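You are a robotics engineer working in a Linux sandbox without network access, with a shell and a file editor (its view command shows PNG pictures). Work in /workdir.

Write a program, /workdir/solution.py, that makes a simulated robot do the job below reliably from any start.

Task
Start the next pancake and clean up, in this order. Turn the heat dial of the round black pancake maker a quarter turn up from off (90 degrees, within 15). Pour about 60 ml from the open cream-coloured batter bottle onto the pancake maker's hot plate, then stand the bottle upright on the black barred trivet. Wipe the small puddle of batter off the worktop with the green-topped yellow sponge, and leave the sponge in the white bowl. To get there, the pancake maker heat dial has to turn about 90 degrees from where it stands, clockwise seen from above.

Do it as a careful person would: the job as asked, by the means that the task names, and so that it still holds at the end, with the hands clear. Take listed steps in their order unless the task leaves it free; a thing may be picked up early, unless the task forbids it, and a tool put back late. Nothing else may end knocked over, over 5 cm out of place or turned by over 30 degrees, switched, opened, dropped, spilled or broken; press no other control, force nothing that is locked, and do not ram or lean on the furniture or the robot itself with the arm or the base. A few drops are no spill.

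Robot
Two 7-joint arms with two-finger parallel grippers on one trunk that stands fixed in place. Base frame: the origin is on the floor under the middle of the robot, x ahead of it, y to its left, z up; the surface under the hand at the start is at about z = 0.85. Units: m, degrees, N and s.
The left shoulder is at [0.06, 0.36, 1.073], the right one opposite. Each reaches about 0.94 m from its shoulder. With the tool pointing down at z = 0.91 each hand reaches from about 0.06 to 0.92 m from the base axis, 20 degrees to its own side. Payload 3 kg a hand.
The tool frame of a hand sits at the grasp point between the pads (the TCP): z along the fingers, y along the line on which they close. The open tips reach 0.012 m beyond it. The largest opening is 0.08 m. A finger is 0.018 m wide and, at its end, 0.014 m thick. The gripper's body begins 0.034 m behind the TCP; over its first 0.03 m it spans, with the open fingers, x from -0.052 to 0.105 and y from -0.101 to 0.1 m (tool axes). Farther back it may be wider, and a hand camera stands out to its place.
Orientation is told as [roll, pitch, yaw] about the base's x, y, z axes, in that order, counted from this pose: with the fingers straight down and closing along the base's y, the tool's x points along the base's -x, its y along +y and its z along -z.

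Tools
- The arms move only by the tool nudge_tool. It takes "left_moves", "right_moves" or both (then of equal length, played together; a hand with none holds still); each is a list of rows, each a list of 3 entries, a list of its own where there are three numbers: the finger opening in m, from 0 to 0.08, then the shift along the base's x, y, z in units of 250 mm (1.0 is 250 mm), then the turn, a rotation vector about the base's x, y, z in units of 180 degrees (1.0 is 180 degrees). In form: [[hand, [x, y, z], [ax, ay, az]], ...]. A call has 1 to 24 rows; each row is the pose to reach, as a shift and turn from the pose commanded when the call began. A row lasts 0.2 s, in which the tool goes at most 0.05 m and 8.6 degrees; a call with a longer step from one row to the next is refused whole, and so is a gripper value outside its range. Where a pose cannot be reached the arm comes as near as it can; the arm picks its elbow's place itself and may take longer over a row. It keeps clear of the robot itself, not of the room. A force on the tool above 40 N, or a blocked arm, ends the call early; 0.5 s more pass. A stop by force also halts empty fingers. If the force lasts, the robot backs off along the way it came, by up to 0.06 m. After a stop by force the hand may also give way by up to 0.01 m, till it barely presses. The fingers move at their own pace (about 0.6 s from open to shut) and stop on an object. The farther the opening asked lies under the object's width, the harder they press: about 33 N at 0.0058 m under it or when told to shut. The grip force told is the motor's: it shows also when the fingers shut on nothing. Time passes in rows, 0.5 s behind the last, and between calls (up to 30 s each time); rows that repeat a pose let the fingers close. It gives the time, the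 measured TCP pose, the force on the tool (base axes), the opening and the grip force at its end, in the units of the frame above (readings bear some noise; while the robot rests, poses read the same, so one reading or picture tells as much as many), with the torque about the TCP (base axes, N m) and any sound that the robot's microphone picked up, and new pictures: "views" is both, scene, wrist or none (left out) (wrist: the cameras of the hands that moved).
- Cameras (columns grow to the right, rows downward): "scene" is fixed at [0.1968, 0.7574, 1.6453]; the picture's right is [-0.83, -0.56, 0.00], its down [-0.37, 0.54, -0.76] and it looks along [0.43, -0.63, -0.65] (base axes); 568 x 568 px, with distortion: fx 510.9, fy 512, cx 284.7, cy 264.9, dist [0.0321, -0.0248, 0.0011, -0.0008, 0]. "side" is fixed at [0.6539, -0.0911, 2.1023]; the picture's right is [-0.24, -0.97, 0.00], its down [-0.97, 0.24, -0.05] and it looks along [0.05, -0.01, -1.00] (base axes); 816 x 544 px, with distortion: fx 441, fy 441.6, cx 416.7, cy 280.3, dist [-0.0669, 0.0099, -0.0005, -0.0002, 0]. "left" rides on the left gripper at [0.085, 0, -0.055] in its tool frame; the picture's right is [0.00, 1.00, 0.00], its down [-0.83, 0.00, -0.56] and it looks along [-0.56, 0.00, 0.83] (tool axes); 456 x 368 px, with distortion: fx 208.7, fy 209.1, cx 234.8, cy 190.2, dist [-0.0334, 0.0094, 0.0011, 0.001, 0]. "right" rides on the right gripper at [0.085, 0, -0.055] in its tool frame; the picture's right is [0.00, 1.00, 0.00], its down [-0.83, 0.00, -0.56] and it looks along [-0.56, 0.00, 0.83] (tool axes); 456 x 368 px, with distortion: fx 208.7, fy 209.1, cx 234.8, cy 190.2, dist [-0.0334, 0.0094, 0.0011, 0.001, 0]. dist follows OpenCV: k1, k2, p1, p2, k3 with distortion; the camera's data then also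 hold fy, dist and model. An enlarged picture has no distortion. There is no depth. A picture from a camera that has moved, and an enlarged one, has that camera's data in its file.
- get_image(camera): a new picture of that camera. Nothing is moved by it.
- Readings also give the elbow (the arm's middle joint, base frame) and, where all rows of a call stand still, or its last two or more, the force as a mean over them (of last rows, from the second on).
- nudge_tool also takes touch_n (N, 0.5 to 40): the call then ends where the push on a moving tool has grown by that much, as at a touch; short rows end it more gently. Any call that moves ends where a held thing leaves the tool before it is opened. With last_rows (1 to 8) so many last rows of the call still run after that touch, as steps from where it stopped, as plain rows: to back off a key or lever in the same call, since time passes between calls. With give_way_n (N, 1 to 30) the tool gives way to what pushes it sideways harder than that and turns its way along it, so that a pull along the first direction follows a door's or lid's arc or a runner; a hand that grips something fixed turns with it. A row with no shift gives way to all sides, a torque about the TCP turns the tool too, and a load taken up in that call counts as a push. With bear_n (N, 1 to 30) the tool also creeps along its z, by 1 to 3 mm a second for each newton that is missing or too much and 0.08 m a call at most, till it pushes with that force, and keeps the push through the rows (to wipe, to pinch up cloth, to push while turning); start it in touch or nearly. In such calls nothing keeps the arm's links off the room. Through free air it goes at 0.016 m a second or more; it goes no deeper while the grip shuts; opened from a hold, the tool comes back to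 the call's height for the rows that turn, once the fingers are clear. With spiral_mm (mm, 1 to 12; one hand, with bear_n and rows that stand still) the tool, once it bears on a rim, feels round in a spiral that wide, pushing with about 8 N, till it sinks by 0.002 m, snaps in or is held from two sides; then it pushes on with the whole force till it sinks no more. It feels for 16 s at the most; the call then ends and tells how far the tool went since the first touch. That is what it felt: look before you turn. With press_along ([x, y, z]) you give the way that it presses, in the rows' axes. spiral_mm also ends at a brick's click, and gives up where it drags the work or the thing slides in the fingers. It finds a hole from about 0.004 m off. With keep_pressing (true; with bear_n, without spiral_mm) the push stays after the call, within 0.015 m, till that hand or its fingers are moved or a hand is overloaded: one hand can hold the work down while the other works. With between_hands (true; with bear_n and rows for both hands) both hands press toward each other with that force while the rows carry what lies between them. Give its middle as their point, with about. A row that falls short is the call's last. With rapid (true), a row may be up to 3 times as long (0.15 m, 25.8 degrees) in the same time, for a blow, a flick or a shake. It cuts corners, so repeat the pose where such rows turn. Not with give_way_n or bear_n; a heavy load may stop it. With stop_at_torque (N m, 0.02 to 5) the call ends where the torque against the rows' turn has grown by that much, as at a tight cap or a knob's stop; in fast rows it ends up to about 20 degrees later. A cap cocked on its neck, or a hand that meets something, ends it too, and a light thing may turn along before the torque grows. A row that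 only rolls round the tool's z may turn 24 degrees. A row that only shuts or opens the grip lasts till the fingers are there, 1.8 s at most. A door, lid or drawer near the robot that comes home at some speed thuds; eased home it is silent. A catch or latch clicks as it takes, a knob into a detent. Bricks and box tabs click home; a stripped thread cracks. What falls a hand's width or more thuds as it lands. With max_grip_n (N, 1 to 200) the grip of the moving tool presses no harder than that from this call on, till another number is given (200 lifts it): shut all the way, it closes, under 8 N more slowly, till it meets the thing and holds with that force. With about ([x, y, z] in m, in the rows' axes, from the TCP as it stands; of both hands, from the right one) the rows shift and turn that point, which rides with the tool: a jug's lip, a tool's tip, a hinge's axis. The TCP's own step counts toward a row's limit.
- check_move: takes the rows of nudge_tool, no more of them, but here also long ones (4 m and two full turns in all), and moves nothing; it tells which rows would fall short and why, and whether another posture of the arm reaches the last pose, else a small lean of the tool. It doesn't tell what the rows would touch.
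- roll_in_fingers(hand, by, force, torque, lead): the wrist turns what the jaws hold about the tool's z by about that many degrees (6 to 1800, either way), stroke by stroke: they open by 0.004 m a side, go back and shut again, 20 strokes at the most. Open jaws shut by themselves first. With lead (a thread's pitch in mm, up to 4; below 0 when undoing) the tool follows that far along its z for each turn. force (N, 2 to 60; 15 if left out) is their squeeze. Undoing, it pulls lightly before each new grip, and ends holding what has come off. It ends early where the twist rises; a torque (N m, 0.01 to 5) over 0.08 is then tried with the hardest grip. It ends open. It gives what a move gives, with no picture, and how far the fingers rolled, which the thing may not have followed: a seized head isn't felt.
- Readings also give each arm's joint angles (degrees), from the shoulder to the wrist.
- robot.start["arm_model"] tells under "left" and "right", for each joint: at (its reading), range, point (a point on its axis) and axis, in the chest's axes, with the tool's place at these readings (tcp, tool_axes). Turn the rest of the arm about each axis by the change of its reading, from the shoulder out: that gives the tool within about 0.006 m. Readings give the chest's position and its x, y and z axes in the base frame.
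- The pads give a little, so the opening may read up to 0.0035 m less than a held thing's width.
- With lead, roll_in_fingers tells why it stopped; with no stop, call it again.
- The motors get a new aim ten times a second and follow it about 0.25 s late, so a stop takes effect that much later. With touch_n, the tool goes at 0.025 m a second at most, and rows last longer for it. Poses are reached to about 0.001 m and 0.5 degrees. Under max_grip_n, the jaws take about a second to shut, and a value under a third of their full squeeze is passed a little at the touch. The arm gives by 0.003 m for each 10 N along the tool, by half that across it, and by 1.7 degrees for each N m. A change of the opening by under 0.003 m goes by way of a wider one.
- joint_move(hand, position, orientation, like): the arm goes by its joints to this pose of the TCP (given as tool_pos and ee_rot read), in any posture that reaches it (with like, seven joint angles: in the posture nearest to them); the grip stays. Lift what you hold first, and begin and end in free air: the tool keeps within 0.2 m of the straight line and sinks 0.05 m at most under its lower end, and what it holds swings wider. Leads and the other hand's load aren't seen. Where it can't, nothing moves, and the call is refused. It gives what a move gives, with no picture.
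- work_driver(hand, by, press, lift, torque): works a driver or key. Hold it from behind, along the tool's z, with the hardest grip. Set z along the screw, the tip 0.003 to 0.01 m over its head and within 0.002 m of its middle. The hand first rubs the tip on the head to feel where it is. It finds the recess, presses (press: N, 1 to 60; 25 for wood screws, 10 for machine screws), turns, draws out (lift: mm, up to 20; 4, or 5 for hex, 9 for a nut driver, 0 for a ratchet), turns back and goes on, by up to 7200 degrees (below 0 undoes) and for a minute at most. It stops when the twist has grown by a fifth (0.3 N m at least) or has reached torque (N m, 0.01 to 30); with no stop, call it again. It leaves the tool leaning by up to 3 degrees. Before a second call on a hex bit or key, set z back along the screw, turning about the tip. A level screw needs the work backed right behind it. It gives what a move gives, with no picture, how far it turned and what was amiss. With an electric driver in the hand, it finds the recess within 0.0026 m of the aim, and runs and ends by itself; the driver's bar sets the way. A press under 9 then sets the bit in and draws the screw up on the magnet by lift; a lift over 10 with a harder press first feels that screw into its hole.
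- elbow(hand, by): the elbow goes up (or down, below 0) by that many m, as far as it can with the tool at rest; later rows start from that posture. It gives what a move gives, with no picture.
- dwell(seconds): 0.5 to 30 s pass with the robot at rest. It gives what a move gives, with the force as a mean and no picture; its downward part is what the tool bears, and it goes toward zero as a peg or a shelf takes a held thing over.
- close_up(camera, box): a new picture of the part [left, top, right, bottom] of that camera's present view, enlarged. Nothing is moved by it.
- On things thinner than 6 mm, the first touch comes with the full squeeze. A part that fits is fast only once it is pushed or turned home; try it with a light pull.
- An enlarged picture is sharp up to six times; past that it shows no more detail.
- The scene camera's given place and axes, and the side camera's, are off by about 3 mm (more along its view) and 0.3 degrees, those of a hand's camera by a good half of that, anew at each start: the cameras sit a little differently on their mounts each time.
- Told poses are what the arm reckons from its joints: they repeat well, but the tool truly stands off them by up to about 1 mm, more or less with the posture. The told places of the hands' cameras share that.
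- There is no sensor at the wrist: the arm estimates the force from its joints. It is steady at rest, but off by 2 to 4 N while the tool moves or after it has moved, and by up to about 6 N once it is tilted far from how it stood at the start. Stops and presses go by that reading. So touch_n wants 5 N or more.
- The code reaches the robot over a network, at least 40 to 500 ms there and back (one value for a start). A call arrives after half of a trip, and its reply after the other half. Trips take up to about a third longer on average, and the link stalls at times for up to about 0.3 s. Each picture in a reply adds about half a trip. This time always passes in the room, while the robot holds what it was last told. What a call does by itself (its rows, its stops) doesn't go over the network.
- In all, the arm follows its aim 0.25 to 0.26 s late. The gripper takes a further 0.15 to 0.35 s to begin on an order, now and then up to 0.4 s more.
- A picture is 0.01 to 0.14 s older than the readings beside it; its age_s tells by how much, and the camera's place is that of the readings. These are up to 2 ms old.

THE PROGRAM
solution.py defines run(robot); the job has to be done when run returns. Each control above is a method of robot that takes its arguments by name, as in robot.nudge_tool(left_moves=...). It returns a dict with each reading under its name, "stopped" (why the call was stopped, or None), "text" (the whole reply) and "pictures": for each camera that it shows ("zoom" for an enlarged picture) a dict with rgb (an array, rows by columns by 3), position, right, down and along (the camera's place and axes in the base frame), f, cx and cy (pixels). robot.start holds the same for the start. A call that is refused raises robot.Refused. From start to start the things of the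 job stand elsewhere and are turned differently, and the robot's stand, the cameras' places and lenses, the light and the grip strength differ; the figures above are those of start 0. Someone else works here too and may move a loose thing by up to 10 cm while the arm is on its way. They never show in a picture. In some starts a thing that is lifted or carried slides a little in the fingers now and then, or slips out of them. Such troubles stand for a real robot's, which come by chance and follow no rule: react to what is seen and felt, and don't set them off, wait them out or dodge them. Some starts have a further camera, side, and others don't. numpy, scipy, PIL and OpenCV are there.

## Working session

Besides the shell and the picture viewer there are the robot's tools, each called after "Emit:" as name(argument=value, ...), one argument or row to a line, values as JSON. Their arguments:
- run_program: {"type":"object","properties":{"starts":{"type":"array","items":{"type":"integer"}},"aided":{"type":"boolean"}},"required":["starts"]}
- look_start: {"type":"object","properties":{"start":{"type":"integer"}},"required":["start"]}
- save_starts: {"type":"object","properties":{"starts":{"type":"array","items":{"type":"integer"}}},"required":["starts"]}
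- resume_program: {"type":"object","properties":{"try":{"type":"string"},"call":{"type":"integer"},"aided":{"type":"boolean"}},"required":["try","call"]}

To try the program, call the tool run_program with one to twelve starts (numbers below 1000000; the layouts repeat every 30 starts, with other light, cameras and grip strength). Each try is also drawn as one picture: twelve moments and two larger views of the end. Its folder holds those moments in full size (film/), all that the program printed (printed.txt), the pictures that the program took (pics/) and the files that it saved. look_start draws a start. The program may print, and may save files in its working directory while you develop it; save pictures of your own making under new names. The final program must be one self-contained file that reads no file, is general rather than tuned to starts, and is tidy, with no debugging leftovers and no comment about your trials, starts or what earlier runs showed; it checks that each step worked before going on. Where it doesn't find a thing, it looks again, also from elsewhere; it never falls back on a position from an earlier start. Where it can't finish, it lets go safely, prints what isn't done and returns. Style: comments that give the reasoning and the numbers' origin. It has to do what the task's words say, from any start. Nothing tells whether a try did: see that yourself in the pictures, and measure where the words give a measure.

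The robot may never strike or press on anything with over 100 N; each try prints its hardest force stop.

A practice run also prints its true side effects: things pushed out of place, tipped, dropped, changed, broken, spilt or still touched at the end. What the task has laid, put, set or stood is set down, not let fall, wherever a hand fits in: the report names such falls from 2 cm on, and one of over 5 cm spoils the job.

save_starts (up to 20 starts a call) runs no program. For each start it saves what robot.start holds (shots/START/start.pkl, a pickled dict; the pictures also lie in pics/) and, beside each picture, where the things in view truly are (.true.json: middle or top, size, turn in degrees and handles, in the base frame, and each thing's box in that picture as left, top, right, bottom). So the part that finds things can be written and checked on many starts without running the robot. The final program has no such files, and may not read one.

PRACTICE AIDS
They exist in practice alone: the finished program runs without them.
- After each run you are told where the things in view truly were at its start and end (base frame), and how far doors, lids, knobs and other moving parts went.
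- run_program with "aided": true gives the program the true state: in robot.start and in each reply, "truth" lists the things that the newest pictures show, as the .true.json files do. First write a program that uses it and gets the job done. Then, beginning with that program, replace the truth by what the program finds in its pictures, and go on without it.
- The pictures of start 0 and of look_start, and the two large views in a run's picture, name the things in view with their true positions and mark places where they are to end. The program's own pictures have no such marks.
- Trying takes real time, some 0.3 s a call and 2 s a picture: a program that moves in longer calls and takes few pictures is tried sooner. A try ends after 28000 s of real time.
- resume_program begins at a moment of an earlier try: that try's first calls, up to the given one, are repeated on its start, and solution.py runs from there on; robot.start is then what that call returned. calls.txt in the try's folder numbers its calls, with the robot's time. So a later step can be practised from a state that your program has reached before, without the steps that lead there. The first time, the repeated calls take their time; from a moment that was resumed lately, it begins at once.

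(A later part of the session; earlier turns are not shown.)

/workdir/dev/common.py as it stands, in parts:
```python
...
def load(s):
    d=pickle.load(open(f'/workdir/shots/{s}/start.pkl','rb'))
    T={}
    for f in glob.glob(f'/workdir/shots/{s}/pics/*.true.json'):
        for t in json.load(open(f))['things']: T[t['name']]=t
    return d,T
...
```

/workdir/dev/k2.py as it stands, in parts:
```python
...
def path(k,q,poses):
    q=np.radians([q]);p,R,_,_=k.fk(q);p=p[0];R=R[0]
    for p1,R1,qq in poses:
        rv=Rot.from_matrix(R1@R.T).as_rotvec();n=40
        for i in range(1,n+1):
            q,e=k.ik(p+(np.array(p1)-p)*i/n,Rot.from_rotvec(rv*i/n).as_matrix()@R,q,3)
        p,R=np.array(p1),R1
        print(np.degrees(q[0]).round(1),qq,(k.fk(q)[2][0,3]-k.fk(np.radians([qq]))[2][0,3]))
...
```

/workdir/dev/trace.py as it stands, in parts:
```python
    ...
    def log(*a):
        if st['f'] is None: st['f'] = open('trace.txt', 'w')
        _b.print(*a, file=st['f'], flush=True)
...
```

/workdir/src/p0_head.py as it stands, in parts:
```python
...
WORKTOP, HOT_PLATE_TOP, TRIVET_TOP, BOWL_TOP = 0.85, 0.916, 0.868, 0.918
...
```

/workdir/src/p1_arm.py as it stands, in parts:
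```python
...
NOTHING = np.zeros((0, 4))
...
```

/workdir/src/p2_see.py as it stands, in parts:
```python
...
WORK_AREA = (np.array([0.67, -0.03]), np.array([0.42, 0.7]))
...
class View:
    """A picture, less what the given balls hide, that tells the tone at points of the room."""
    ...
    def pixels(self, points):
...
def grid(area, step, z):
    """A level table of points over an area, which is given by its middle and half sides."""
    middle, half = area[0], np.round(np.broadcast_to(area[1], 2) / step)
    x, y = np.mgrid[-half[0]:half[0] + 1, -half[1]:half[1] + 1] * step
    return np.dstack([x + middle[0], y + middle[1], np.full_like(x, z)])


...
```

```bash
cd /workdir && sed -n 1,330p src/p3_job.py
```

```text
# ---------------------------------------------------------------- finding things and getting about

THINGS = (*DISCS, "bottle", "sponge")
CLEAR_HEIGHT = 1.2  # from here on a hand, however it is turned, passes over the bottle
ENOUGH_ROOM = 0.012  # twice the error of the arm's model
PARKING = {"left": np.array([0.45, 0.6, 1.25]), "right": np.array([0.6, -0.38, 1.25])}
# Views of these places from half a metre cover the work area between them.
STATIONS = {"left": [(0.68, 0.33), (0.55, 0.1), (0.55, 0.5), (0.55, -0.3)],
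            "right": [(0.54, -0.05), (0.66, -0.36), (0.85, -0.3), (0.48, -0.5), (0.45, -0.2), (0.7, 0.05)]}


def bottle_balls(foot, axis=UP):
    """Balls that cover the bottle, body and neck."""
    sizes = [(height, BOTTLE_RADIUS + 0.002) for height in np.linspace(0.02, 0.16, 7)] + [(0.2, 0.024)]
    return np.array([(*(foot + height * axis), radius) for height, radius in sizes])


def hidden_share(eye, points, balls):
    """The share of the points that lie behind one of the balls."""
    sights, offsets = points - eye, balls[:, None, :3] - eye
    along = np.clip(np.sum(offsets * sights, -1) / np.sum(sights * sights, -1), 0, 1)
    return np.mean(np.any(np.linalg.norm(offsets - along[..., None] * sights, axis=-1) < balls[:, 3:], 0))


class Kitchen:
    """The two arms, the cameras, and where the things were last seen."""

    def __init__(self, robot):
        self.robot = robot
        self.left, self.right = Arm(robot, "left"), Arm(robot, "right")
        self.places, self.casts = {}, {}
        self.held = None  # the name of what the right hand holds
        for camera in ("scene", "left", "right"):
            self.spot(self.view(camera, robot.start["pictures"][camera]))

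    def other(self, arm):
        return self.left if arm is self.right else self.right

    def standing_bottle(self):
        return bottle_balls(self.places["bottle"]) if "bottle" in self.places and self.held != "bottle" else NOTHING

    def obstacles(self, but=None):
        """Cylinders round the things that stand on the worktop."""
        cylinders = []
        for name, place in self.places.items():
            x, y = place[:2]
            if name in (but, self.held):
                continue
            if name == "bottle":  # it would tip and spill, so it gets 15 mm more
                cylinders += [(x, y, 0.057, place[2] + 0.195), (x, y, 0.035, place[2] + BOTTLE_HEIGHT + 0.015)]
            elif name == "sponge":
                cylinders += [(x, y, 0.054, WORKTOP + SPONGE_THICKNESS)]
            elif name == "bowl":  # posts along the rim, as the hand has to reach in
                cylinders += [(*post[:2], 0.003, BOWL_TOP) for post in place + 0.073 * heading(np.arange(0, 360, 18))]
            else:
                cylinders += [(x, y, DISCS[name].radius + 0.005, DISCS[name].height + 0.004)]
        return cylinders

    def view(self, camera, picture, hide=NOTHING):
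        view = View(picture, np.vstack([self.left.body(), self.right.body(), hide]), self.casts.get(camera))
        self.casts[camera] = view.cast
        return view

    def look(self, camera, hide=NOTHING):
        return self.view(camera, self.robot.get_image(camera=camera)["pictures"][camera], hide)

    def look_closely(self, camera, point, radius):
        """An enlarged view of what is within the radius of a point."""
        view = self.look(camera)
        size = np.array(view.tones.shape[1::-1])
        half = size / size.min() * radius * view.focal[0] / np.linalg.norm(point - view.eye)
        if np.any(2 * half >= size):
            return view
        middle = np.clip(view.pixels(point), half, size - half)
        box = np.hstack([middle - half, middle + half]).astype(int).tolist()
        return self.view(camera, self.robot.close_up(camera=camera, box=box)["pictures"]["zoom"])

    def locate(self, name, view, area, proof):
        if name == "bottle":
            return find_bottle(view, area, self.places[name][2] if name in self.places else WORKTOP)
        if name == "sponge":
            return find_sponge(view, area)
        place, score = find_disc(view, area, DISCS[name], proof)
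        return place if score > proof else None

    def spot(self, view, names=THINGS):
        """Note where the view shows those things, and tell which of them it shows."""
        found = []
        for name in names:
            place = None if name == self.held else self.locate(name, view, WORK_AREA, 0.6)
            if place is not None:
                found.append(name)
                # A view from afar is less exact, so it only counts where it brings news.
                if apart(place, view.eye) < 0.35 or name not in self.places or apart(place, self.places[name]) > NEARBY:
                    self.places[name] = place
        return found

    def confirm(self, name, view):
        """The thing's place if it is still where it was, else None. That takes less proof than to find it."""
        place = self.locate(name, view, (self.places[name], 0.12), 0.35)
        return place if place is not None and apart(place, self.places[name]) < NEARBY else None

    def check_place(self, name, view):
        place = self.confirm(name, view)
        if place is None:
            raise Setback(f"the {name} is no longer where it was")
        self.places[name] = place

    def travel(self, arm, endings, costs=0.0, target=None):
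        """Go to the first pose of the best of the endings, and tell which that is.

        An ending lists the poses that are to follow, in which the target is no obstacle. Of those with
        enough room the cheapest wins. Low, direct ways come first; the others go by a pose that points
        down, which settles the way round that the wrist turns.
        """
        def route(ending, height, yaw):
            start, end = (raised(pose, max(height, min(arm.aim.place[2], ending[0].place[2])))
                          for pose in (arm.aim, ending[0]))
            half = between(start, end, 0.5)
            return [start, half if yaw is None else Pose(half.place, tool_axes(0, 0, yaw)), end] + ending

        obstacles = [self.obstacles()] * 4 + [self.obstacles(but=target)] * (len(endings[0]) - 1)
        best_merit, choice = -np.inf, None
        for yaw, height in product((None, 110, 40, -40), (0.93, 1.06, CLEAR_HEIGHT)):
            routes = [route(ending, height, yaw) for ending in endings]
            room = arm.rehearse(routes, obstacles, self.other(arm))
            merit = np.where(room > 0, np.minimum(room, ENOUGH_ROOM) - costs + np.min(costs), -np.inf)
            for i in np.argsort(-merit)[:6]:
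                if merit[i] > best_merit + 0.002 and arm.reaches(routes[i]):
                    best_merit, choice = merit[i], (i, routes[i])
                    self.dbg = (yaw, height, int(i), round(room[i], 3), int((room > 0).sum()), len(room))
            if best_merit > ENOUGH_ROOM - 0.003:
                break
        if choice is None:
            raise Setback(f"the {arm.side} arm has no clear way")
        arm.move(*choice[1][:4], **(dict(pace=0.025, swing=5) if len(arm.load) else {}))
        return choice[0]

    def park(self, arm):
        """Go out of the way. An empty arm also takes up its first posture again, as the elbow wanders with time."""
        self.travel(arm, [[Pose(PARKING[arm.side], tool_axes(0, 0, 0))]])
        if not len(arm.load):
            with suppress(self.robot.Refused):
                arm.read(self.robot.joint_move(hand=arm.side, position=PARKING[arm.side].tolist(),
                                               orientation=[0, 0, 0], like=np.degrees(arm.rest).tolist()))

    def watch(self, arm, target, distance, past=NOTHING):
        """Bring the arm's camera to where it sees the most round the target, from as near overhead as it can."""
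        high = 26 if len(arm.load) else 10  # what the hand holds fills the lower part of the picture
        ways = list(product((0, 0.06), (5, 20, 35, 50), range(-150, 121, 30)))
        poses = [viewpoint(target, distance - nearer, slant, yaw, high) for nearer, slant, yaw in ways]
        rim = target + 0.09 * heading(np.arange(0, 360, 15))
        balls = np.vstack([self.other(arm).body(), self.standing_bottle(), past])
        hidden = np.array([hidden_share(pose.place + pose.axes @ CAMERA_PLACE, rim, balls) for pose in poses])
        self.travel(arm, [[pose] for pose in poses], 0.02 * hidden + np.abs(ways) @ [0.03, 6e-5, 1e-5])

    def find(self, name, arm, distance, past=NOTHING):
        """Look for a thing where it was last seen, then from the arm's stations. Gives the view that shows it."""
        last = [(self.places[name], distance)] if name in self.places else []
        for target, distance in last + [(station, 0.5) for station in STATIONS[arm.side]]:
            try:
                self.watch(arm, at_height(target, WORKTOP), distance, past)
            except Setback:
                self.check_hold()
                continue
            view = self.look(arm.side)
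            if name in self.spot(view) or (last and self.confirm(name, view) is not None):
                return view
        raise Setback(f"the {name} is not to be seen")

    def holding(self):
        """Whether the right hand's opening is that of what it took."""
        return self.held is not None and self.right.opening > {"bottle": 0.069, "sponge": 0.004}[self.held]

    def check_hold(self):
        if self.held and not self.holding():
            raise Setback(f"the {self.held} has slipped out of the hand")


# ---------------------------------------------------------------- the job

TRIES = 10
# The bottle is 4 mm wider than the hand opens, so the finger tips pinch it this far short of its axis,
# near the height of its centre of mass when tipped. They are told this opening, which gives the full squeeze.
PINCH_DEPTH, PINCH_HEIGHT, PINCH = 0.018, 0.095, 0.064
CARRY_HEIGHT = HOT_PLATE_TOP + 0.129  # the pouring hand is on edge and reaches 0.1 m down
DOSE, LEAST_FLOW = 60, 7.0  # per second; at half of that the stream breaks off
FIRST_TILT, LAST_TILT = 90.8, 96.0  # the batter starts to run just short of level, and each degree lets 25 ml out
POOL_DEPTH = 0.0031  # batter spreads on the hot plate till it is this deep, give or take a quarter
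SPONGE_GRIP = 0.024  # height of the grip over the sponge's underside: the tips stay 12 mm off the worktop
SPONGE_OPENING = SPONGE_WIDTH + 0.012  # no wider than need be, as it may lie close beside something
SPONGE_IN_BOWL = 0.875  # the sponge is longer than the bowl's bottom and comes to rest at this height
SPONGE_BALLS = np.array([(x, y, 0.008, 0.022) for x in (-0.032, 0, 0.032) for y in (-0.017, 0, 0.017)])


def pinch_pose(foot, way):
    """The hand, level and pointing that way, with the bottle between its tips."""
    return Pose(foot + PINCH_HEIGHT * UP - PINCH_DEPTH * heading(way), pointing(heading(way), UP))


def freed(pose):
    """Where the hand goes from a bottle that it has let go of."""
    return shifted(backed(pose, 0.06), -0.02 * UP)


def tipped(pose, degrees):
    return turned(pose, pose.place, pose.axes[:, 2], -degrees)


class Job(Kitchen):
    """The steps of the job. Each can be begun again after a setback."""

    def __init__(self, robot):
        super().__init__(robot)
        self.taken_at = None  # the right hand's pose when it took what it holds
        self.bottle_home = None  # where the bottle stood at first: a free spot to put it down on
        self.firm_opening = None  # the hand's opening before the bottle was lifted
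        self.amount = None  # of batter on the hot plate
        self.puddle = None

    def take_stock(self):
        """Learn what stands where before any hand goes low."""
        self.park(self.left)
        for station in STATIONS["right"][:2]:
            self.watch(self.right, at_height(station, WORKTOP), 0.5)
            self.spot(self.look("right"))
        for name in ("bottle", "trivet", "sponge", "bowl"):
            if name not in self.places:
                self.find(name, self.right, 0.5)
        self.park(self.right)

    # ---- the dial

    def turn_dial(self):
        arm = self.left
        view = self.find("pancake maker", arm, 0.5)
        facing = find_panel(view, self.places["pancake maker"])
        if facing is None:
            raise Setback("the control panel is not to be seen")
        guess = at_height(self.places["pancake maker"] + DIAL_FROM_MIDDLE * heading(facing), DIAL_HEIGHT)
        off, _, into = panel_axes(facing)

        def read(roll):
            self.travel(arm, [[turned(viewpoint(guess, 0.17, DIAL_LEAN, facing + 180), guess, into, roll)]])
            reading = read_dial(self.look_closely("left", guess, 0.055), guess, facing)
            if reading is None:
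                raise Setback("the dial is not where the pancake maker was")
            return reading

        first, angle = read(0)
        if abs(angle - 90) > 8:
            # The camera's error turns with it, so the true middle is the point that it turns about.
            second, _ = read(-90)
            if apart(first, second) > 0.012:
                raise Setback("the pancake maker has moved")
            pivot = (first + second + turn(into, -90) @ (second - first)) / 2
            # The tips take the upper 6 mm of the knob's bar.
            at_off = Pose(pivot - (KNOB_HEIGHT + 0.0055) * into, pointing(into, -off))
            start, end = (turned(at_off, pivot, into, a) for a in (angle, 90))
            self.travel(arm, [[backed(start, 0.07), start, end]], target="pancake maker")
            arm.move(backed(start, 0.04), grip=0.03)
            arm.move(start, pace=0.005, touch_n=12)
            arm.set_grip(SHUT, max_grip_n=15)
            if not 0.003 < arm.opening < 0.012:  # the bar is 8 mm wide
                raise Setback("the fingers have not got the dial's bar")
            arm.move(end)
            arm.set_grip(0.03)
            arm.move(backed(end, 0.07), pace=0.02)
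            arm.grip = OPEN
            _, angle = read(0)
        if abs(angle - 90) > 8:
            raise Setback(f"the dial stands at {angle:.0f} degrees")
        print(f"The heat dial stands at {angle:.0f} degrees.")

    # ---- the bottle

    def pouring_pose(self, way):
        """The upright bottle, placed so that when tipped to the left its stream meets the hot plate's middle."""
        return raised(pinch_pose(self.places["pancake maker"] - 0.135 * heading(way + 90), way), CARRY_HEIGHT)

    def take_bottle(self):
        arm = self.right
        self.park(self.left)
        self.find("bottle", arm, 0.5)
        foot, ready = self.places["bottle"], self.pouring_pose(0)
        ways, endings = list(product(range(-80, 21, 10), (-1, 1))), []
        for way, side in ways:
            grip = pinch_pose(foot, way)
            endings.append([shifted(backed(grip, 0.1), 0.21 * UP), backed(grip, 0.1), grip,
                            backed(pinch_pose(foot, way + 15 * side), 0.02), freed(grip), raised(grip, CARRY_HEIGHT),
                            ready, tipped(ready, FIRST_TILT)])
        way, side = ways[self.travel(arm, endings, [3e-5 * abs(w + 7 * s + 40) for w, s in ways], "bottle")]

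        # Come down behind it and close in, looking at each stage whether it is still there.
        self.check_place("bottle", self.look("right"))
        foot = self.places["bottle"]
        for back, up in ((0.1, 0.1), (0.1, 0.0), (0.045, 0.0)):
            arm.move(shifted(backed(pinch_pose(foot, way), back), up * UP), pace=0.025)
            seen, clarity = fit_bottle(self.look("right"), foot, 0.04)
            if clarity < 0.55 or apart(seen, foot) > NEARBY:
                raise Setback("the bottle is no longer where it was")
            foot = seen
        if self.bottle_home is None:
            self.bottle_home = foot
        self.pinch_bottle(foot, way, side)
        self.held, self.firm_opening = "bottle", arm.opening
        arm.load = bottle_balls(np.array([-PINCH_HEIGHT, 0, PINCH_DEPTH]), np.array([1, 0, 0]))
        arm.move(shifted(arm.aim, 0.01 * UP), pace=0.004)  # a poor hold fails here, where that does no harm
        self.check_hold()
        arm.move(raised(arm.aim, CARRY_HEIGHT), pace=0.015)
        self.check_pinch()

    def pinch_bottle(self, foot, way, side):
        """Get a firm hold of the bottle, turning the hand to that side if need be.

        The wall has flats, 30 degrees apart. Where the tips meet steep ones they slide and close by a millimetre
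        or more. That turns the bottle to a quarter of a flat from a good hold, one way or the other; if they
        close by much more, it is half a flat off. A slight push seats the bottle between the tips.
        """
        arm, swing = self.right, 0.0
        for push, allowed, step in [(0.005, 0.0009, 5), (0.003, 0.0009, -7.5), (0.003, 0.0009, 5),
                                    (0.003, 0.002, -7.5), (0.003, 0.003, 0)]:
            grip = pinch_pose(foot, way + side * swing)
            arm.move(backed(grip, 0.02), pace=0.015, swing=4)
            arm.move(backed(grip, -push), pace=0.004)
            wide = arm.opening
            arm.set_grip(PINCH, max_grip_n=200)
            closed_by = wide - arm.opening
```

```bash
cd /workdir && sed -n 330,630p src/p3_job.py
```

```text
            closed_by = wide - arm.opening
            foot = self.places["bottle"] = foot + (push + 1.3 * closed_by) * grip.axes[:, 2]
            if closed_by < allowed:
                return
            arm.set_grip(OPEN)
            arm.move(backed(arm.aim, 0.015))
            swing += step if closed_by < 0.007 else np.copysign(15, 7 - swing)
        raise Setback("the fingers get no firm hold of the bottle")

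    def check_pinch(self):
        """The tips can bear little sliding, so a bottle that has begun to slide is put down and taken anew."""
        arm = self.right
        self.check_hold()
        if arm.opening < self.firm_opening - 0.0008:
            raise Setback("the bottle has slid toward the finger tips")
        foot = arm.pose.place + PINCH_DEPTH * arm.pose.axes[:, 2] - PINCH_HEIGHT * UP
        if bottle_sag(self.look("right"), foot) > 0.012:
            raise Setback("the bottle has slid down between the fingers")

    def poured(self):
        """Millilitres of batter on the hot plate, by the area that it has spread to."""
        pool = find_batter(self.look("left"), (self.places["pancake maker"], 0.11), HOT_PLATE_TOP + POOL_DEPTH)
        return len(pool) * 0.002 ** 2 * POOL_DEPTH * 1e6

    def tip(self, upright):
        """Pour the dose in one go, as the pancake soon sets and then no longer widens with more batter."""
        arm, tilt = self.right, FIRST_TILT

        def play(tilts):
            if not arm.play([tipped(upright, t) for t in tilts]):
                raise Setback(f"the pour was cut short: {arm.hindrance}")

        try:
            play([*np.linspace(5, tilt - 10.5, 16), *(tilt - np.array([7.5, 5, 3, 1.5, 0.5, 0]))])
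            amount, seconds_left, cycle = self.poured(), np.inf, 0
            while seconds_left > cycle and tilt < LAST_TILT:
                began, before = arm.time, amount
                play([tilt])
                cycle, amount = arm.time - began, self.poured()
                flow = (amount - before) / cycle
                if flow < LEAST_FLOW:
                    tilt, flow = tilt + 0.5, LEAST_FLOW
                # It runs on while the picture comes, the order goes and the arm catches up.
                seconds_left = (DOSE - amount) / flow - (0.6 * cycle + 0.4)
            play([tilt] * round(np.clip(seconds_left, 0, 2) / ROW_TIME) + [tilt - 3.5, tilt - 9.5])
        finally:
            arm.go(upright, swing=6)

    def pour(self):
        if self.held != "bottle":
            self.take_bottle()
        pouring = tipped(self.pouring_pose(0), FIRST_TILT)
        in_sight = np.vstack([HAND_BALLS, self.right.load])
        in_sight[:, :3] = pouring.place + in_sight[:, :3] @ pouring.axes.T
        self.find("pancake maker", self.left, 0.5, in_sight)
        ways = np.array([0, -10, 10, -20, 20])
        endings = [[pose, tipped(pose, LAST_TILT)] for pose in map(self.pouring_pose, ways)]
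        upright = endings[self.travel(self.right, endings, 5e-5 * abs(ways))][0]
        self.check_pinch()
        self.check_place("pancake maker", self.look("left"))
        if self.poured() < DOSE / 4:
            self.tip(upright)
        self.robot.dwell(seconds=2)  # the pool finishes spreading
        self.amount = self.poured()
        if self.amount < DOSE / 4:
            raise Setback("no batter shows on the hot plate")
        print(f"About {self.amount:.0f} ml of batter are on the hot plate.")

    def carry_bottle_over(self, foot, target=None):
        """Bring the bottle above that place, turning it least. Gives the pose in which it will stand there."""
        swings = np.arange(-120, 121, 10)
        downs = [pinch_pose(foot, bearing(self.right.aim.axes[:, 2]) + swing) for swing in swings]
        endings = [[raised(down, CARRY_HEIGHT), down, freed(down), raised(freed(down), CLEAR_HEIGHT)] for down in downs]
        return downs[self.travel(self.right, endings, 3e-5 * abs(swings), target)]

    def set_bottle_down(self, down):
        arm = self.right
        arm.go(shifted(down, 0.02 * UP), pace=0.005, touch_n=7)  # it touches sooner if it has slid
        if arm.go(shifted(down, -0.008 * UP), pace=0.003, touch_n=7):
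            raise Setback("nothing bears the bottle")
        self.let_go(OPEN)
        self.places["bottle"] = down.place + PINCH_DEPTH * down.axes[:, 2] - PINCH_HEIGHT * UP
        # A tilted bottle jams between the open fingers. Stroking it down as they go back frees it without a drag.
        away = freed(arm.aim)
        arm.move(backed(away, -0.05), pace=0.004)
        arm.move(away, pace=0.01)
        arm.move(raised(away, CLEAR_HEIGHT))

    def let_go(self, opening):
        self.right.set_grip(opening, max_grip_n=200)
        self.held, self.right.load = None, NOTHING

    def stand_bottle(self):
        arm = self.right
        if self.held == "bottle":
            self.check_pinch()
            self.park(self.left)
        else:
            self.find("trivet", arm, 0.5)
            self.find("bottle", arm, 0.5)
            if self.bottle_on_trivet():
                return
            self.take_bottle()
        trivet = self.places["trivet"]
        down = self.carry_bottle_over(trivet, "trivet")
        self.check_hold()

        # The bottle hides the trivet from the hand that holds it, so another camera has to look.
        if self.confirm("trivet", self.look_closely("scene", trivet, 0.22)) is None:
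            self.watch(self.left, trivet, 0.75)
            if self.confirm("trivet", self.look_closely("left", trivet, 0.22)) is None:
                raise Setback("the trivet is no longer where it was")
            self.park(self.left)
        self.set_bottle_down(down)
        self.find("bottle", arm, 0.5)
        if not self.bottle_on_trivet():
            raise Setback("the bottle does not stand wholly on the trivet")
        print("The bottle stands on the trivet.")

    def bottle_on_trivet(self):
        return apart(self.places["bottle"], self.places["trivet"]) < DISCS["trivet"].radius - BOTTLE_RADIUS - 0.01

    # ---- the sponge

    def take_sponge(self):
        arm = self.right
        arm.grip = SPONGE_OPENING
        self.find("sponge", arm, 0.45)
        along = (self.places["sponge"][2] + 90) % 180 - 90

        def grip(end, lean):
            yaw = along + (self.places["sponge"][2] - along + 90) % 180 - 90
            place = at_height(self.places["sponge"], WORKTOP + SPONGE_GRIP)
            return Pose(place, tool_axes(0, lean, yaw + end))

        ways = list(product((0, 180), (0, -10, 10, -20, 20)))
        endings = [[shifted(grip(*way), 0.12 * UP), grip(*way)] for way in ways]
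        way = ways[self.travel(arm, endings, np.abs(ways) @ [5e-6, 3e-4], "sponge")]
        for up in (0.12, 0.04):
            arm.move(shifted(grip(*way), up * UP), pace=0.025)
            self.check_place("sponge", self.look("right", self.standing_bottle()))
        arm.move(shifted(grip(*way), 0.03 * UP))
        if not arm.go(grip(*way), pace=0.005, touch_n=10):  # it may lie on something
            arm.move(shifted(arm.aim, 0.004 * UP))
        arm.set_grip(SHUT, max_grip_n=12)  # squashes it to about half its width
        self.held, self.taken_at, arm.load = "sponge", arm.aim, SPONGE_BALLS
        arm.move(shifted(arm.aim, 0.06 * UP), pace=0.015)
        self.check_hold()

    def sponge_axes(self, yaw):
        """Tool axes that keep the sponge as level as it lay, with its length along yaw."""
        return turn(UP, yaw + 90 - bearing(self.taken_at.axes[:, 1])) @ self.taken_at.axes

    def batter_on_worktop(self, target, distance, area):
        self.watch(self.right, at_height(target, WORKTOP), distance)
        self.check_hold()
        view = self.look("right", self.standing_bottle())
        self.spot(view, ["dinner plate"])
        # The pancakes have the batter's colour too.
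        besides = [(self.places[name], DISCS[name].radius + 0.015) for name in DISCS if name in self.places]
        return find_batter(view, area, WORKTOP, besides)

    def find_puddle(self):
        for station in STATIONS["right"]:
            patch = self.batter_on_worktop(station, 0.45, WORK_AREA)
            if len(patch) > 150:  # 6 square centimetres: more than drops
                return patch.mean(0)
        raise Setback("the puddle is not to be seen")

    def stroke_over(self, patch):
        """Wipe across the patch and back, the sponge's long side ahead, in two lanes that overlap."""
        arm, middle = self.right, patch.mean(0)
        ways, endings = list(range(-150, 181, 30)), []
        for yaw in ways:
            endings.append([])
            for ahead, lane in ((heading(yaw + 90), 0.008), (heading(yaw - 90), -0.008)):
                extent = (patch - middle) @ ahead
                start, end = (Pose(middle + lane * heading(yaw) + d * ahead + SPONGE_GRIP * UP, self.sponge_axes(yaw))
                              for d in (extent.min() - SPONGE_WIDTH / 2, extent.max() + 0.015))
                endings[-1] += [shifted(start, 0.06 * UP), start, end]
        strokes = endings[self.travel(arm, endings, 1e-5 * np.abs(ways))]
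        for start, end in (strokes[1:3], strokes[4:6]):
            arm.move(shifted(start, 0.02 * UP), shifted(start, 0.004 * UP), pace=0.015)
            for poses in ([start] * 4, [between(start, end, share) for share in np.linspace(0, 1, 14)]):
                # The hand finds its own height by bearing down, so the rows keep to the one that it has.
                arm.play([Pose(at_height(p.place, arm.aim.place[2]), p.axes) for p in poses], bear_n=7)
                arm.aim = arm.pose
                self.check_hold()
            arm.move(shifted(arm.aim, 0.025 * UP), pace=0.015)
            arm.aim = arm.pose
        arm.move(shifted(arm.aim, 0.04 * UP))

    def wipe(self):
        if self.puddle is None:
            self.park(self.right)
            self.puddle = self.find_puddle()
        if self.held != "sponge":
            self.take_sponge()
        for _ in range(4):
            patch = self.batter_on_worktop(self.puddle, 0.33, (self.puddle, 0.1))
            if len(patch) == 0:
                print("The puddle is wiped up.")
                return
            self.stroke_over(patch)
        raise Setback("batter stays on the worktop")

    def leave_sponge(self):
        arm = self.right
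        if self.held != "sponge":
            if self.sponge_in_bowl():
                return
            self.take_sponge()
        self.find("bowl", arm, 0.38)

        # A far bowl is only reached with the hand leaning; the sponge's lower end then meets it sooner.
        def release(lean, yaw):
            place = at_height(self.places["bowl"], SPONGE_IN_BOWL + SPONGE_GRIP + 0.002 + 0.0005 * lean)
            return Pose(place, turn(heading(yaw - 90), lean) @ self.sponge_axes(yaw))

        ways = list(product((0, 10, 20, 30, 40), range(-60, 61, 20)))
        endings = [[shifted(release(*way), 0.11 * UP), release(*way)] for way in ways]
        way = ways[self.travel(arm, endings, np.abs(ways) @ [1e-4, 1e-5])]
        self.check_hold()
        self.check_place("bowl", self.look("right"))
        arm.move(shifted(release(*way), 0.05 * UP), pace=0.025)
        arm.go(release(*way), pace=0.005, touch_n=7)
        self.let_go(SPONGE_OPENING)
        del self.places["sponge"]
        arm.move(shifted(release(*way), 0.11 * UP), pace=0.015)
        if not self.sponge_in_bowl():
            raise Setback("the sponge is not in the bowl")
        print("The sponge lies in the bowl.")

    def sponge_in_bowl(self):
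        """Whether the sponge's colours, half as much as its top at least, centre on the bowl."""
        view = self.find("bowl", self.right, 0.4)
        points = grid((self.places["bowl"], 0.12), 0.002, SPONGE_IN_BOWL + SPONGE_THICKNESS)
        seen = points[sponge_green_or_yellow(view.tone(points))]
        return (len(seen) * 0.002 ** 2 > SPONGE_LENGTH * SPONGE_WIDTH / 2
                and apart(seen.mean(0), self.places["bowl"]) < 0.04)

    # ---- setbacks

    def put_back(self):
        """Return what the hand holds to where it was taken from."""
        if self.held == "bottle":
            self.set_bottle_down(self.carry_bottle_over(self.bottle_home))
        elif self.held == "sponge":
            self.travel(self.right, [[shifted(self.taken_at, 0.06 * UP)]])
            self.right.go(self.taken_at, pace=0.005, touch_n=7)
            self.let_go(OPEN)
            self.draw_back(self.right)

    def draw_back(self, arm):
        if arm.aim.place[2] < CARRY_HEIGHT:
            arm.go(backed(arm.aim, 0.025), pace=0.01)
        if not len(arm.load):
            arm.grip = OPEN
        self.park(arm)

    def recover(self):
        """After a setback, the bottle is put down, empty hands open, and both arms draw back as far as they can."""
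        if not self.holding():
            self.let_go(OPEN)
        self.left.set_grip(max(self.left.grip, 0.03))
        for arm in (self.left, self.right):
            with suppress(Setback, self.robot.Refused):
                if arm is self.right and self.held == "bottle":
                    self.put_back()
                self.draw_back(arm)

    def attempt(self, step):
        for _ in range(TRIES):
            try:
                step()
                return True
            except (Setback, self.robot.Refused) as setback:
                print(f"Setback: {setback}.")
                self.recover()
        return False


def run(robot):
    job = Job(robot)
    steps = [(job.take_stock, "finding the things"), (job.turn_dial, "turning the heat dial"),
             (job.pour, "pouring the batter"), (job.stand_bottle, "standing the bottle on the trivet"),
             (job.wipe, "wiping up the puddle"), (job.leave_sponge, "leaving the sponge in the bowl")]
    while steps and job.attempt(steps[0][0]):
        steps.pop(0)
    job.attempt(job.put_back)
    undone = [name for _, name in steps]
    if job.amount and abs(job.amount - DOSE) > DOSE / 3:
        undone.append("pouring the right amount")
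    print("Not done: " + ", ".join(undone) + "." if undone else "The job is done.")
```

```bash
cd /workdir && wc -l /tmp/mock_jit.txt && grep -v -E "^[0-9]+ sim [0-9]+s cpu [0-9]+s moved [a-z]+ \[[^]]*\] to \[[^]]*\]( \| [a-z_]+/[rl] \(None[^|]*)*$" /tmp/mock_jit.txt | cut -c1-400; cat dev/trace.py; cat dev/v.py; cat dev/common.py; cat dev/ed.py
```

```text
90 /tmp/mock_jit.txt
112 sim 192s cpu 37s moved bottle [ 0.03 -0.09] to [ 0.56 -0.07] | take_bottle/r (110, 0.93, 7, (0.016), 16, 22) 9s | leave_sponge/r (None, 0.93, 15, (0.006), 22, 35) 6s
115 sim 182s cpu 42s moved bowl [-0.08 -0.02] to [ 0.78 -0.48] | watch:bowl/r (None, 0.93, 15, (0.02), 44, 80) 10s
116 sim 179s cpu 31s moved bottle [ 0.09 -0.03] to [ 0.55 -0.1 ] | watch:/r (None, 0.93, 3, (0.03), 55, 80) 9s
129 sim 194s cpu 34s moved bowl [ 0.06 -0.04] to [ 0.96 -0.47] | !!leave_sponge the right arm has no clear way | Setback: the right arm has no clear way. | !!leave_sponge the right arm has no clear way | Setback: the right arm has no clear way. | !!leave_sponge the right arm has no clear way | Setback: the right arm has no clear way. | FAIL leave_sponge
131 sim 194s cpu 29s moved bowl [0.06 0.03] to [ 0.99 -0.39] | !!leave_sponge the right arm has no clear way | Setback: the right arm has no clear way. | !!leave_sponge the right arm has no clear way | Setback: the right arm has no clear way. | !!leave_sponge the right arm has no clear way | Setback: the right arm has no clear way. | FAIL leave_sponge
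153 sim 192s cpu 29s moved bowl [0.06 0.05] to [ 0.97 -0.26] | !!leave_sponge the right arm has no clear way | Setback: the right arm has no clear way. | !!leave_sponge the right arm has no clear way | Setback: the right arm has no clear way. | !!leave_sponge the right arm has no clear way | Setback: the right arm has no clear way. | FAIL leave_sponge


import sys as _sys, pickle as _pickle, builtins as _b
np.set_printoptions(precision=4, suppress=True, linewidth=200)
def _wrap():
    st = {'f': None, 'n': 0}
    def log(*a):
        if st['f'] is None: st['f'] = open('trace.txt', 'w')
        _b.print(*a, file=st['f'], flush=True)
    class Quit(Exception): pass
    def pr(*a):
        _b.print(*a); log('>>', *a)
        if a[0].startswith('Setback') and 'slid' not in a[0] and 'slipped' not in a[0]:
            st[a[0]] = st.get(a[0], 0) + 1
            if st[a[0]] > 1: raise Quit
    def run_(robot, _r=run):
        try: _r(robot)
        except Quit: pass
    globals()['run'] = run_
    globals()['print'] = pr
    tr, lo, vw, re_ = Kitchen.travel, Kitchen.locate, Kitchen.view, Arm.reaches
    def travel(s, arm, *a, **k):
        nm = _sys._getframe(1).f_code.co_name
        try: r = tr(s, arm, *a, **k)
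        except Setback as e:
            log(f"  travel {nm}/{arm.side[0]} FAILED {e} q{np.degrees(arm.joints).round()}"); raise
        log(f"  travel {nm}/{arm.side[0]} {[float(x) if x is not None else x for x in getattr(s, 'dbg', ())]} q{np.degrees(arm.joints).round()} {arm.pose.place}")
        return r
    def reaches(s, route):
        r = re_(s, route)
        if not r: log("  NOT REACHED", s.side, s.robot.check_move(**s.rows(s.steps(route, 0.16, 29)[:24]))["text"][:400].replace('\n', ' '))
        return r
    def locate(s, name, view, area, proof):
        del LOG[:]
        r = lo(s, name, view, area, proof)
        if r is not None or proof < .5: log(f"    locate {name} {proof} {r} {np.round(np.hstack(LOG),3) if LOG else ''}")
        return r
    def view(s, camera, picture, hide=NOTHING):
        st['n'] += 1
        _pickle.dump(dict(p={k: v for k, v in picture.items() if k != 'rgb'}, png=cv2.imencode('.png', picture['rgb'])[1], balls=np.vstack([s.left.body(), s.right.body(), hide]), cast=s.casts.get(camera), places=dict(s.places), pose=tuple(s.right.pose), opening=s.right.opening, held=s.held), open(f"v{st['n']:03d}.pkl", 'wb'))
        f = _sys._getframe(2); log(f"   view {st['n']} {camera} {f.f_code.co_name} {f.f_back.f_code.co_name}")
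        return vw(s, camera, picture, hide)
    def read(s, reply, _r=Arm.read):
        _r(s, reply)
        if 'pictures' in reply and reply.get('t', 0) > 0:
            extra = [l for l in reply['text'].splitlines() if any(w in l for w in ('heard', 'leant', 'reach', 'left the'))]
            log(f"      t{reply['t']:.1f} {s.side[0]} {s.pose.place} F{s.force.round(1)} o{s.opening:.4f} {reply['stopped'] or ''} {extra or ''}")
    Kitchen.travel, Kitchen.locate, Kitchen.view, Arm.read, Arm.reaches = travel, locate, view, read, reaches
    pk = peak
    def peak_(*a):
        r = pk(*a); LOG.append(r[1]); return r
    globals()['peak'] = peak_
    for nm in ('read_dial', 'find_panel', 'fit_bottle', 'bottle_sag'):
        def mk(f, nm):
            def g(*a):
                n = len(LOG); r = f(*a)
                if nm != 'fit_bottle' or a[2] > 0.01: log(f"    {nm} {r} {np.round(np.hstack(LOG[n:] + [[]]),3)}")
                return r
            return g
        globals()[nm] = mk(globals()[nm], nm)
    fb = find_batter
    def g(*a):
        r = fb(*a); log(f"    batter {len(r)*0.04:.1f} cm2 {r.mean(0) if len(r) else ''}"); return r
    globals()['find_batter'] = g
LOG = []
_wrap()
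"""Views pickled by trace.py."""
import sys,glob,pickle,re,warnings;warnings.simplefilter('ignore')
sys.path.insert(0,'/workdir/dev')
from common import sheet
LOG=[]
for f in ('p0_head','p1_arm','p2_see','p3_job'): exec(open(f'/workdir/src/{f}.py').read())
def VV(run,s,n):
    d=pickle.load(open(f'/workdir/runs/{run:03d}_start{s}/v{n:03d}.pkl','rb'));p=dict(d['p'],rgb=cv2.imdecode(d['png'],1))
    v=View(p,d['balls'],d['cast']);v.d=d;v.rgb=p['rgb'];return v
def views(run,s,pat):
    return [int(m[1]) for l in open(f'/workdir/runs/{run:03d}_start{s}/trace.txt') if (m:=re.match(r' +view (\d+) (.*)',l)) and re.search(pat,m[2])]
def starts(run): return sorted(int(d.split('start')[1]) for d in glob.glob(f'/workdir/runs/{run:03d}_start*'))
def show(v): return np.where(np.isnan(v.tones),(v.rgb*[1,.6,.6]),v.rgb).astype(np.uint8)
import pickle,json,glob,numpy as np,cv2
def load(s):
    d=pickle.load(open(f'/workdir/shots/{s}/start.pkl','rb'))
    T={}
    for f in glob.glob(f'/workdir/shots/{s}/pics/*.true.json'):
        for t in json.load(open(f))['things']: T[t['name']]=t
    return d,T
def sheet(ims,cols,size,path,labels=None):
    w,h=size
    rows=(len(ims)+cols-1)//cols
    S=np.zeros((rows*h,cols*w,3),np.uint8)
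    for i,im in enumerate(ims):
        k=min(w/im.shape[1],h/im.shape[0])
        im=cv2.resize(im,None,fx=k,fy=k,interpolation=cv2.INTER_AREA if k<1 else cv2.INTER_CUBIC)[:h,:w].copy()
        if labels: cv2.putText(im,str(labels[i]),(4,18),0,0.6,(255,0,0),2)
        S[i//cols*h:i//cols*h+im.shape[0],i%cols*w:i%cols*w+im.shape[1]]=im
    cv2.imwrite(path,S[...,::-1])
def K(p): return np.array([[p['f'],0,p['cx']],[0,p.get('fy',p['f']),p['cy']],[0,0,1.]])
def axes(p): return np.array([p['right'],p['down'],p['along']])
def rays(p,uv):
    uv=np.array(uv,float).reshape(-1,1,2)
    n=cv2.undistortPoints(uv,K(p),np.array(p.get('dist',np.zeros(5)),float)).reshape(-1,2)
    d=np.c_[n,np.ones(len(n))]@axes(p)
    return d/np.linalg.norm(d,axis=1)[:,None]
def proj(p,X):
    c=(np.array(X,float).reshape(-1,3)-p['position'])@axes(p).T
    return cv2.projectPoints(c,np.zeros(3),np.zeros(3),K(p),np.array(p.get('dist',np.zeros(5)),float))[0].reshape(-1,2)
def tri(obs):
    A=np.zeros((3,3));b=np.zeros(3)
    for p,uv in obs:
        d=rays(p,uv)[0];M=np.eye(3)-np.outer(d,d);A+=M;b+=M@p['position']
    return np.linalg.solve(A,b)
def P(run,n): return pickle.load(open(glob.glob(f'/workdir/runs/{run:03d}_*')[0]+f'/x_{n}.pkl','rb'))
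def Q(run,s,n): return pickle.load(open(f'/workdir/runs/{run:03d}_start{s}/x_{n}.pkl','rb'))
def gam(im,g=0.5): return (255*(im/255.)**g).astype(np.uint8)
def sub(path, old, new):
    s=open(path).read(); assert s.count(old)==1,(path,old[:60],s.count(old)); open(path,'w').write(s.replace(old,new))
def between(path, a, b, new):
    s=open(path).read(); i=s.index(a); j=s.index(b,i) if b else len(s); open(path,'w').write(s[:i]+new+s[j:])
P0,P1,P2,P3=('/workdir/src/'+f+'.py' for f in ('p0_head','p1_arm','p2_see','p3_job'))
```

```bash
cd /workdir && ls shots | wc -l && ls runs | tail -n 40 | tr '\n' ' ' && cat > /tmp/e1.py <<'E'
import sys; sys.path.insert(0,'/workdir/dev')
from v import *
from common import load
import os
for s in sorted(map(int,os.listdir('/workdir/shots'))):
    d,T=load(s); out=[]
    for c in ('scene','left','right'):
        p=d['pictures'][c]; v=View(p,NOTHING)
        px=v.pixels(grid(WORK_AREA,0.01,WORKTOP)); rgb=cv2.remap(p['rgb'].astype(np.float32),px,None,cv2.INTER_NEAREST,borderValue=[np.nan]*3)
        rgb=rgb[np.isfinite(rgb[...,0])]; l=np.log(rgb[:,1]+5); b=rgb[l>np.percentile(l,90)-.3]
        out.append(f"{c[0]} {np.median(b,0).astype(int)} clip {np.mean(b.max(1)>250):.2f}")
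    print(s,' | '.join(out))
E
python3 /tmp/e1.py
```

```text
40
019_start9 020_start14 020_start15 020_start16 020_start17 020_start18 020_start20 020_start25 020_start29 021_start21 021_start22 021_start23 021_start24 021_start27 021_start28 021_start31 021_start32 022_start33 022_start34 022_start35 022_start37 022_start38 022_start39 022_start40 022_start44 023_start33 024_start33 025_start33 026_start45 026_start46 026_start47 026_start48 026_start49 026_start50 026_start51 026_start52 026_start53 026_start54 026_start55 026_start56 0 s [217 216 199] clip 0.00 | l [254 254 242] clip 0.80 | r [184 183 172] clip 0.00
1 s [207 203 182] clip 0.00 | l [193 189 168] clip 0.00 | r [185 181 160] clip 0.00
2 s [189 185 165] clip 0.00 | l [211 210 194] clip 0.00 | r [168 170 149] clip 0.00
3 s [218 212 193] clip 0.00 | l [234 235 212] clip 0.05 | r [208 207 187] clip 0.00
4 s [234 228 205] clip 0.15 | l [225 227 213] clip 0.02 | r [215 218 206] clip 0.03
5 s [204 211 195] clip 0.00 | l [191 192 175] clip 0.00 | r [195 187 169] clip 0.00
6 s [219 226 204] clip 0.01 | l [179 180 165] clip 0.00 | r [162 166 146] clip 0.00
7 s [203 200 177] clip 0.00 | l [211 226 210] clip 0.00 | r [151 143 127] clip 0.00
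8 s [213 206 183] clip 0.08 | l [255 251 218] clip 0.77 | r [160 165 149] clip 0.00
9 s [202 199 179] clip 0.00 | l [223 221 199] clip 0.00 | r [202 199 178] clip 0.00
10 s [219 217 194] clip 0.00 | l [174 173 154] clip 0.00 | r [190 179 155] clip 0.00
11 s [225 221 196] clip 0.00 | l [219 214 190] clip 0.01 | r [178 182 165] clip 0.00
12 s [211 203 175] clip 0.00 | l [207 209 184] clip 0.00 | r [229 216 182] clip 0.04
13 s [187 194 186] clip 0.00 | l [204 197 178] clip 0.00 | r [179 178 163] clip 0.00
14 s [199 194 182] clip 0.00 | l [208 204 183] clip 0.00 | r [186 182 164] clip 0.00
15 s [234 233 208] clip 0.18 | l [211 217 200] clip 0.00 | r [189 191 175] clip 0.00
16 s [201 194 175] clip 0.00 | l [189 192 176] clip 0.00 | r [194 188 169] clip 0.00
17 s [226 222 191] clip 0.00 | l [200 192 165] clip 0.00 | r [214 211 184] clip 0.00
18 s [182 179 167] clip 0.00 | l [193 189 172] clip 0.00 | r [209 208 195] clip 0.00
19 s [197 196 180] clip 0.00 | l [169 172 155] clip 0.00 | r [170 171 155] clip 0.00
20 s [214 205 177] clip 0.00 | l [213 206 178] clip 0.00 | r [205 194 164] clip 0.00
21 s [220 214 184] clip 0.00 | l [218 203 171] clip 0.00 | r [195 189 165] clip 0.00
22 s [228 231 207] clip 0.01 | l [194 195 172] clip 0.00 | r [230 219 189] clip 0.03
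23 s [208 192 164] clip 0.00 | l [198 188 164] clip 0.00 | r [178 169 147] clip 0.00
24 s [217 209 187] clip 0.00 | l [230 226 200] clip 0.02 | r [209 198 170] clip 0.00
25 s [216 220 198] clip 0.01 | l [178 172 149] clip 0.00 | r [181 171 145] clip 0.00
26 s [233 225 195] clip 0.01 | l [209 211 188] clip 0.00 | r [234 229 201] clip 0.04
27 s [180 177 157] clip 0.00 | l [195 192 169] clip 0.00 | r [160 162 139] clip 0.00
28 s [227 217 191] clip 0.00 | l [216 211 187] clip 0.00 | r [208 204 183] clip 0.00
29 s [204 187 157] clip 0.00 | l [192 179 152] clip 0.00 | r [221 210 185] clip 0.00
30 s [187 176 152] clip 0.00 | l [184 174 146] clip 0.00 | r [182 175 155] clip 0.00
31 s [197 201 187] clip 0.00 | l [239 245 226] clip 0.28 | r [157 161 147] clip 0.00
32 s [221 215 191] clip 0.00 | l [219 207 179] clip 0.01 | r [221 210 183] clip 0.00
33 s [186 190 179] clip 0.00 | l [208 201 184] clip 0.00 | r [202 194 176] clip 0.00
34 s [246 232 192] clip 0.40 | l [200 193 166] clip 0.00 | r [227 219 188] clip 0.06
35 s [190 183 163] clip 0.00 | l [214 207 185] clip 0.00 | r [219 215 192] clip 0.00
36 s [245 238 206] clip 0.19 | l [217 211 181] clip 0.01 | r [182 178 154] clip 0.00
37 s [229 227 204] clip 0.03 | l [225 227 203] clip 0.01 | r [196 192 170] clip 0.00
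38 s [210 207 182] clip 0.03 | l [254 205 162] clip 0.77 | r [189 186 166] clip 0.00
39 s [222 213 182] clip 0.00 | l [212 186 156] clip 0.00 | r [205 199 177] clip 0.00
```

Emit:
save_starts(
  starts=[54,1001,1002,1003,1004,1005,1006,1007,1008,1009,1010,1011,1012,1013,1014,1015,1016,1017,1018,1019],
)

```text
shots/54: start.pkl, pics/000_scene.true.json, pics/000_right.true.json, pics/000_left.true.json, pics/000_side.true.json
shots/1001: start.pkl, pics/000_scene.true.json, pics/000_right.true.json, pics/000_left.true.json, pics/000_side.true.json
shots/1002: start.pkl, pics/000_scene.true.json, pics/000_right.true.json, pics/000_left.true.json, pics/000_side.true.json
shots/1003: start.pkl, pics/000_scene.true.json, pics/000_right.true.json, pics/000_left.true.json, pics/000_side.true.json
shots/1004: start.pkl, pics/000_scene.true.json, pics/000_right.true.json, pics/000_left.true.json, pics/000_side.true.json
shots/1005: start.pkl, pics/000_scene.true.json, pics/000_right.true.json, pics/000_left.true.json, pics/000_side.true.json
shots/1006: start.pkl, pics/000_scene.true.json, pics/000_right.true.json, pics/000_left.true.json, pics/000_side.true.json
shots/1007: start.pkl, pics/000_scene.true.json, pics/000_right.true.json, pics/000_left.true.json, pics/000_side.true.json
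shots/1008: start.pkl, pics/000_scene.true.json, pics/000_right.true.json, pics/000_left.true.json, pics/000_side.true.json
shots/1009: start.pkl, pics/000_scene.true.json, pics/000_right.true.json, pics/000_left.true.json, pics/000_side.true.json
shots/1010: start.pkl, pics/000_scene.true.json, pics/000_right.true.json, pics/000_left.true.json, pics/000_side.true.json
shots/1011: start.pkl, pics/000_scene.true.json, pics/000_right.true.json, pics/000_left.true.json, pics/000_side.true.json
shots/1012: start.pkl, pics/000_scene.true.json, pics/000_right.true.json, pics/000_left.true.json, pics/000_side.true.json
shots/1013: start.pkl, pics/000_scene.true.json, pics/000_right.true.json, pics/000_left.true.json, pics/000_side.true.json
shots/1014: start.pkl, pics/000_scene.true.json, pics/000_right.true.json, pics/000_left.true.json, pics/000_side.true.json
shots/1015: start.pkl, pics/000_scene.true.json, pics/000_right.true.json, pics/000_left.true.json, pics/000_side.true.json
shots/1016: start.pkl, pics/000_scene.true.json, pics/000_right.true.json, pics/000_left.true.json, pics/000_side.true.json
shots/1017: start.pkl, pics/000_scene.true.json, pics/000_right.true.json, pics/000_left.true.json, pics/000_side.true.json
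shots/1018: start.pkl, pics/000_scene.true.json, pics/000_right.true.json, pics/000_left.true.json, pics/000_side.true.json
shots/1019: start.pkl, pics/000_scene.true.json, pics/000_right.true.json, pics/000_left.true.json, pics/000_side.true.json
```

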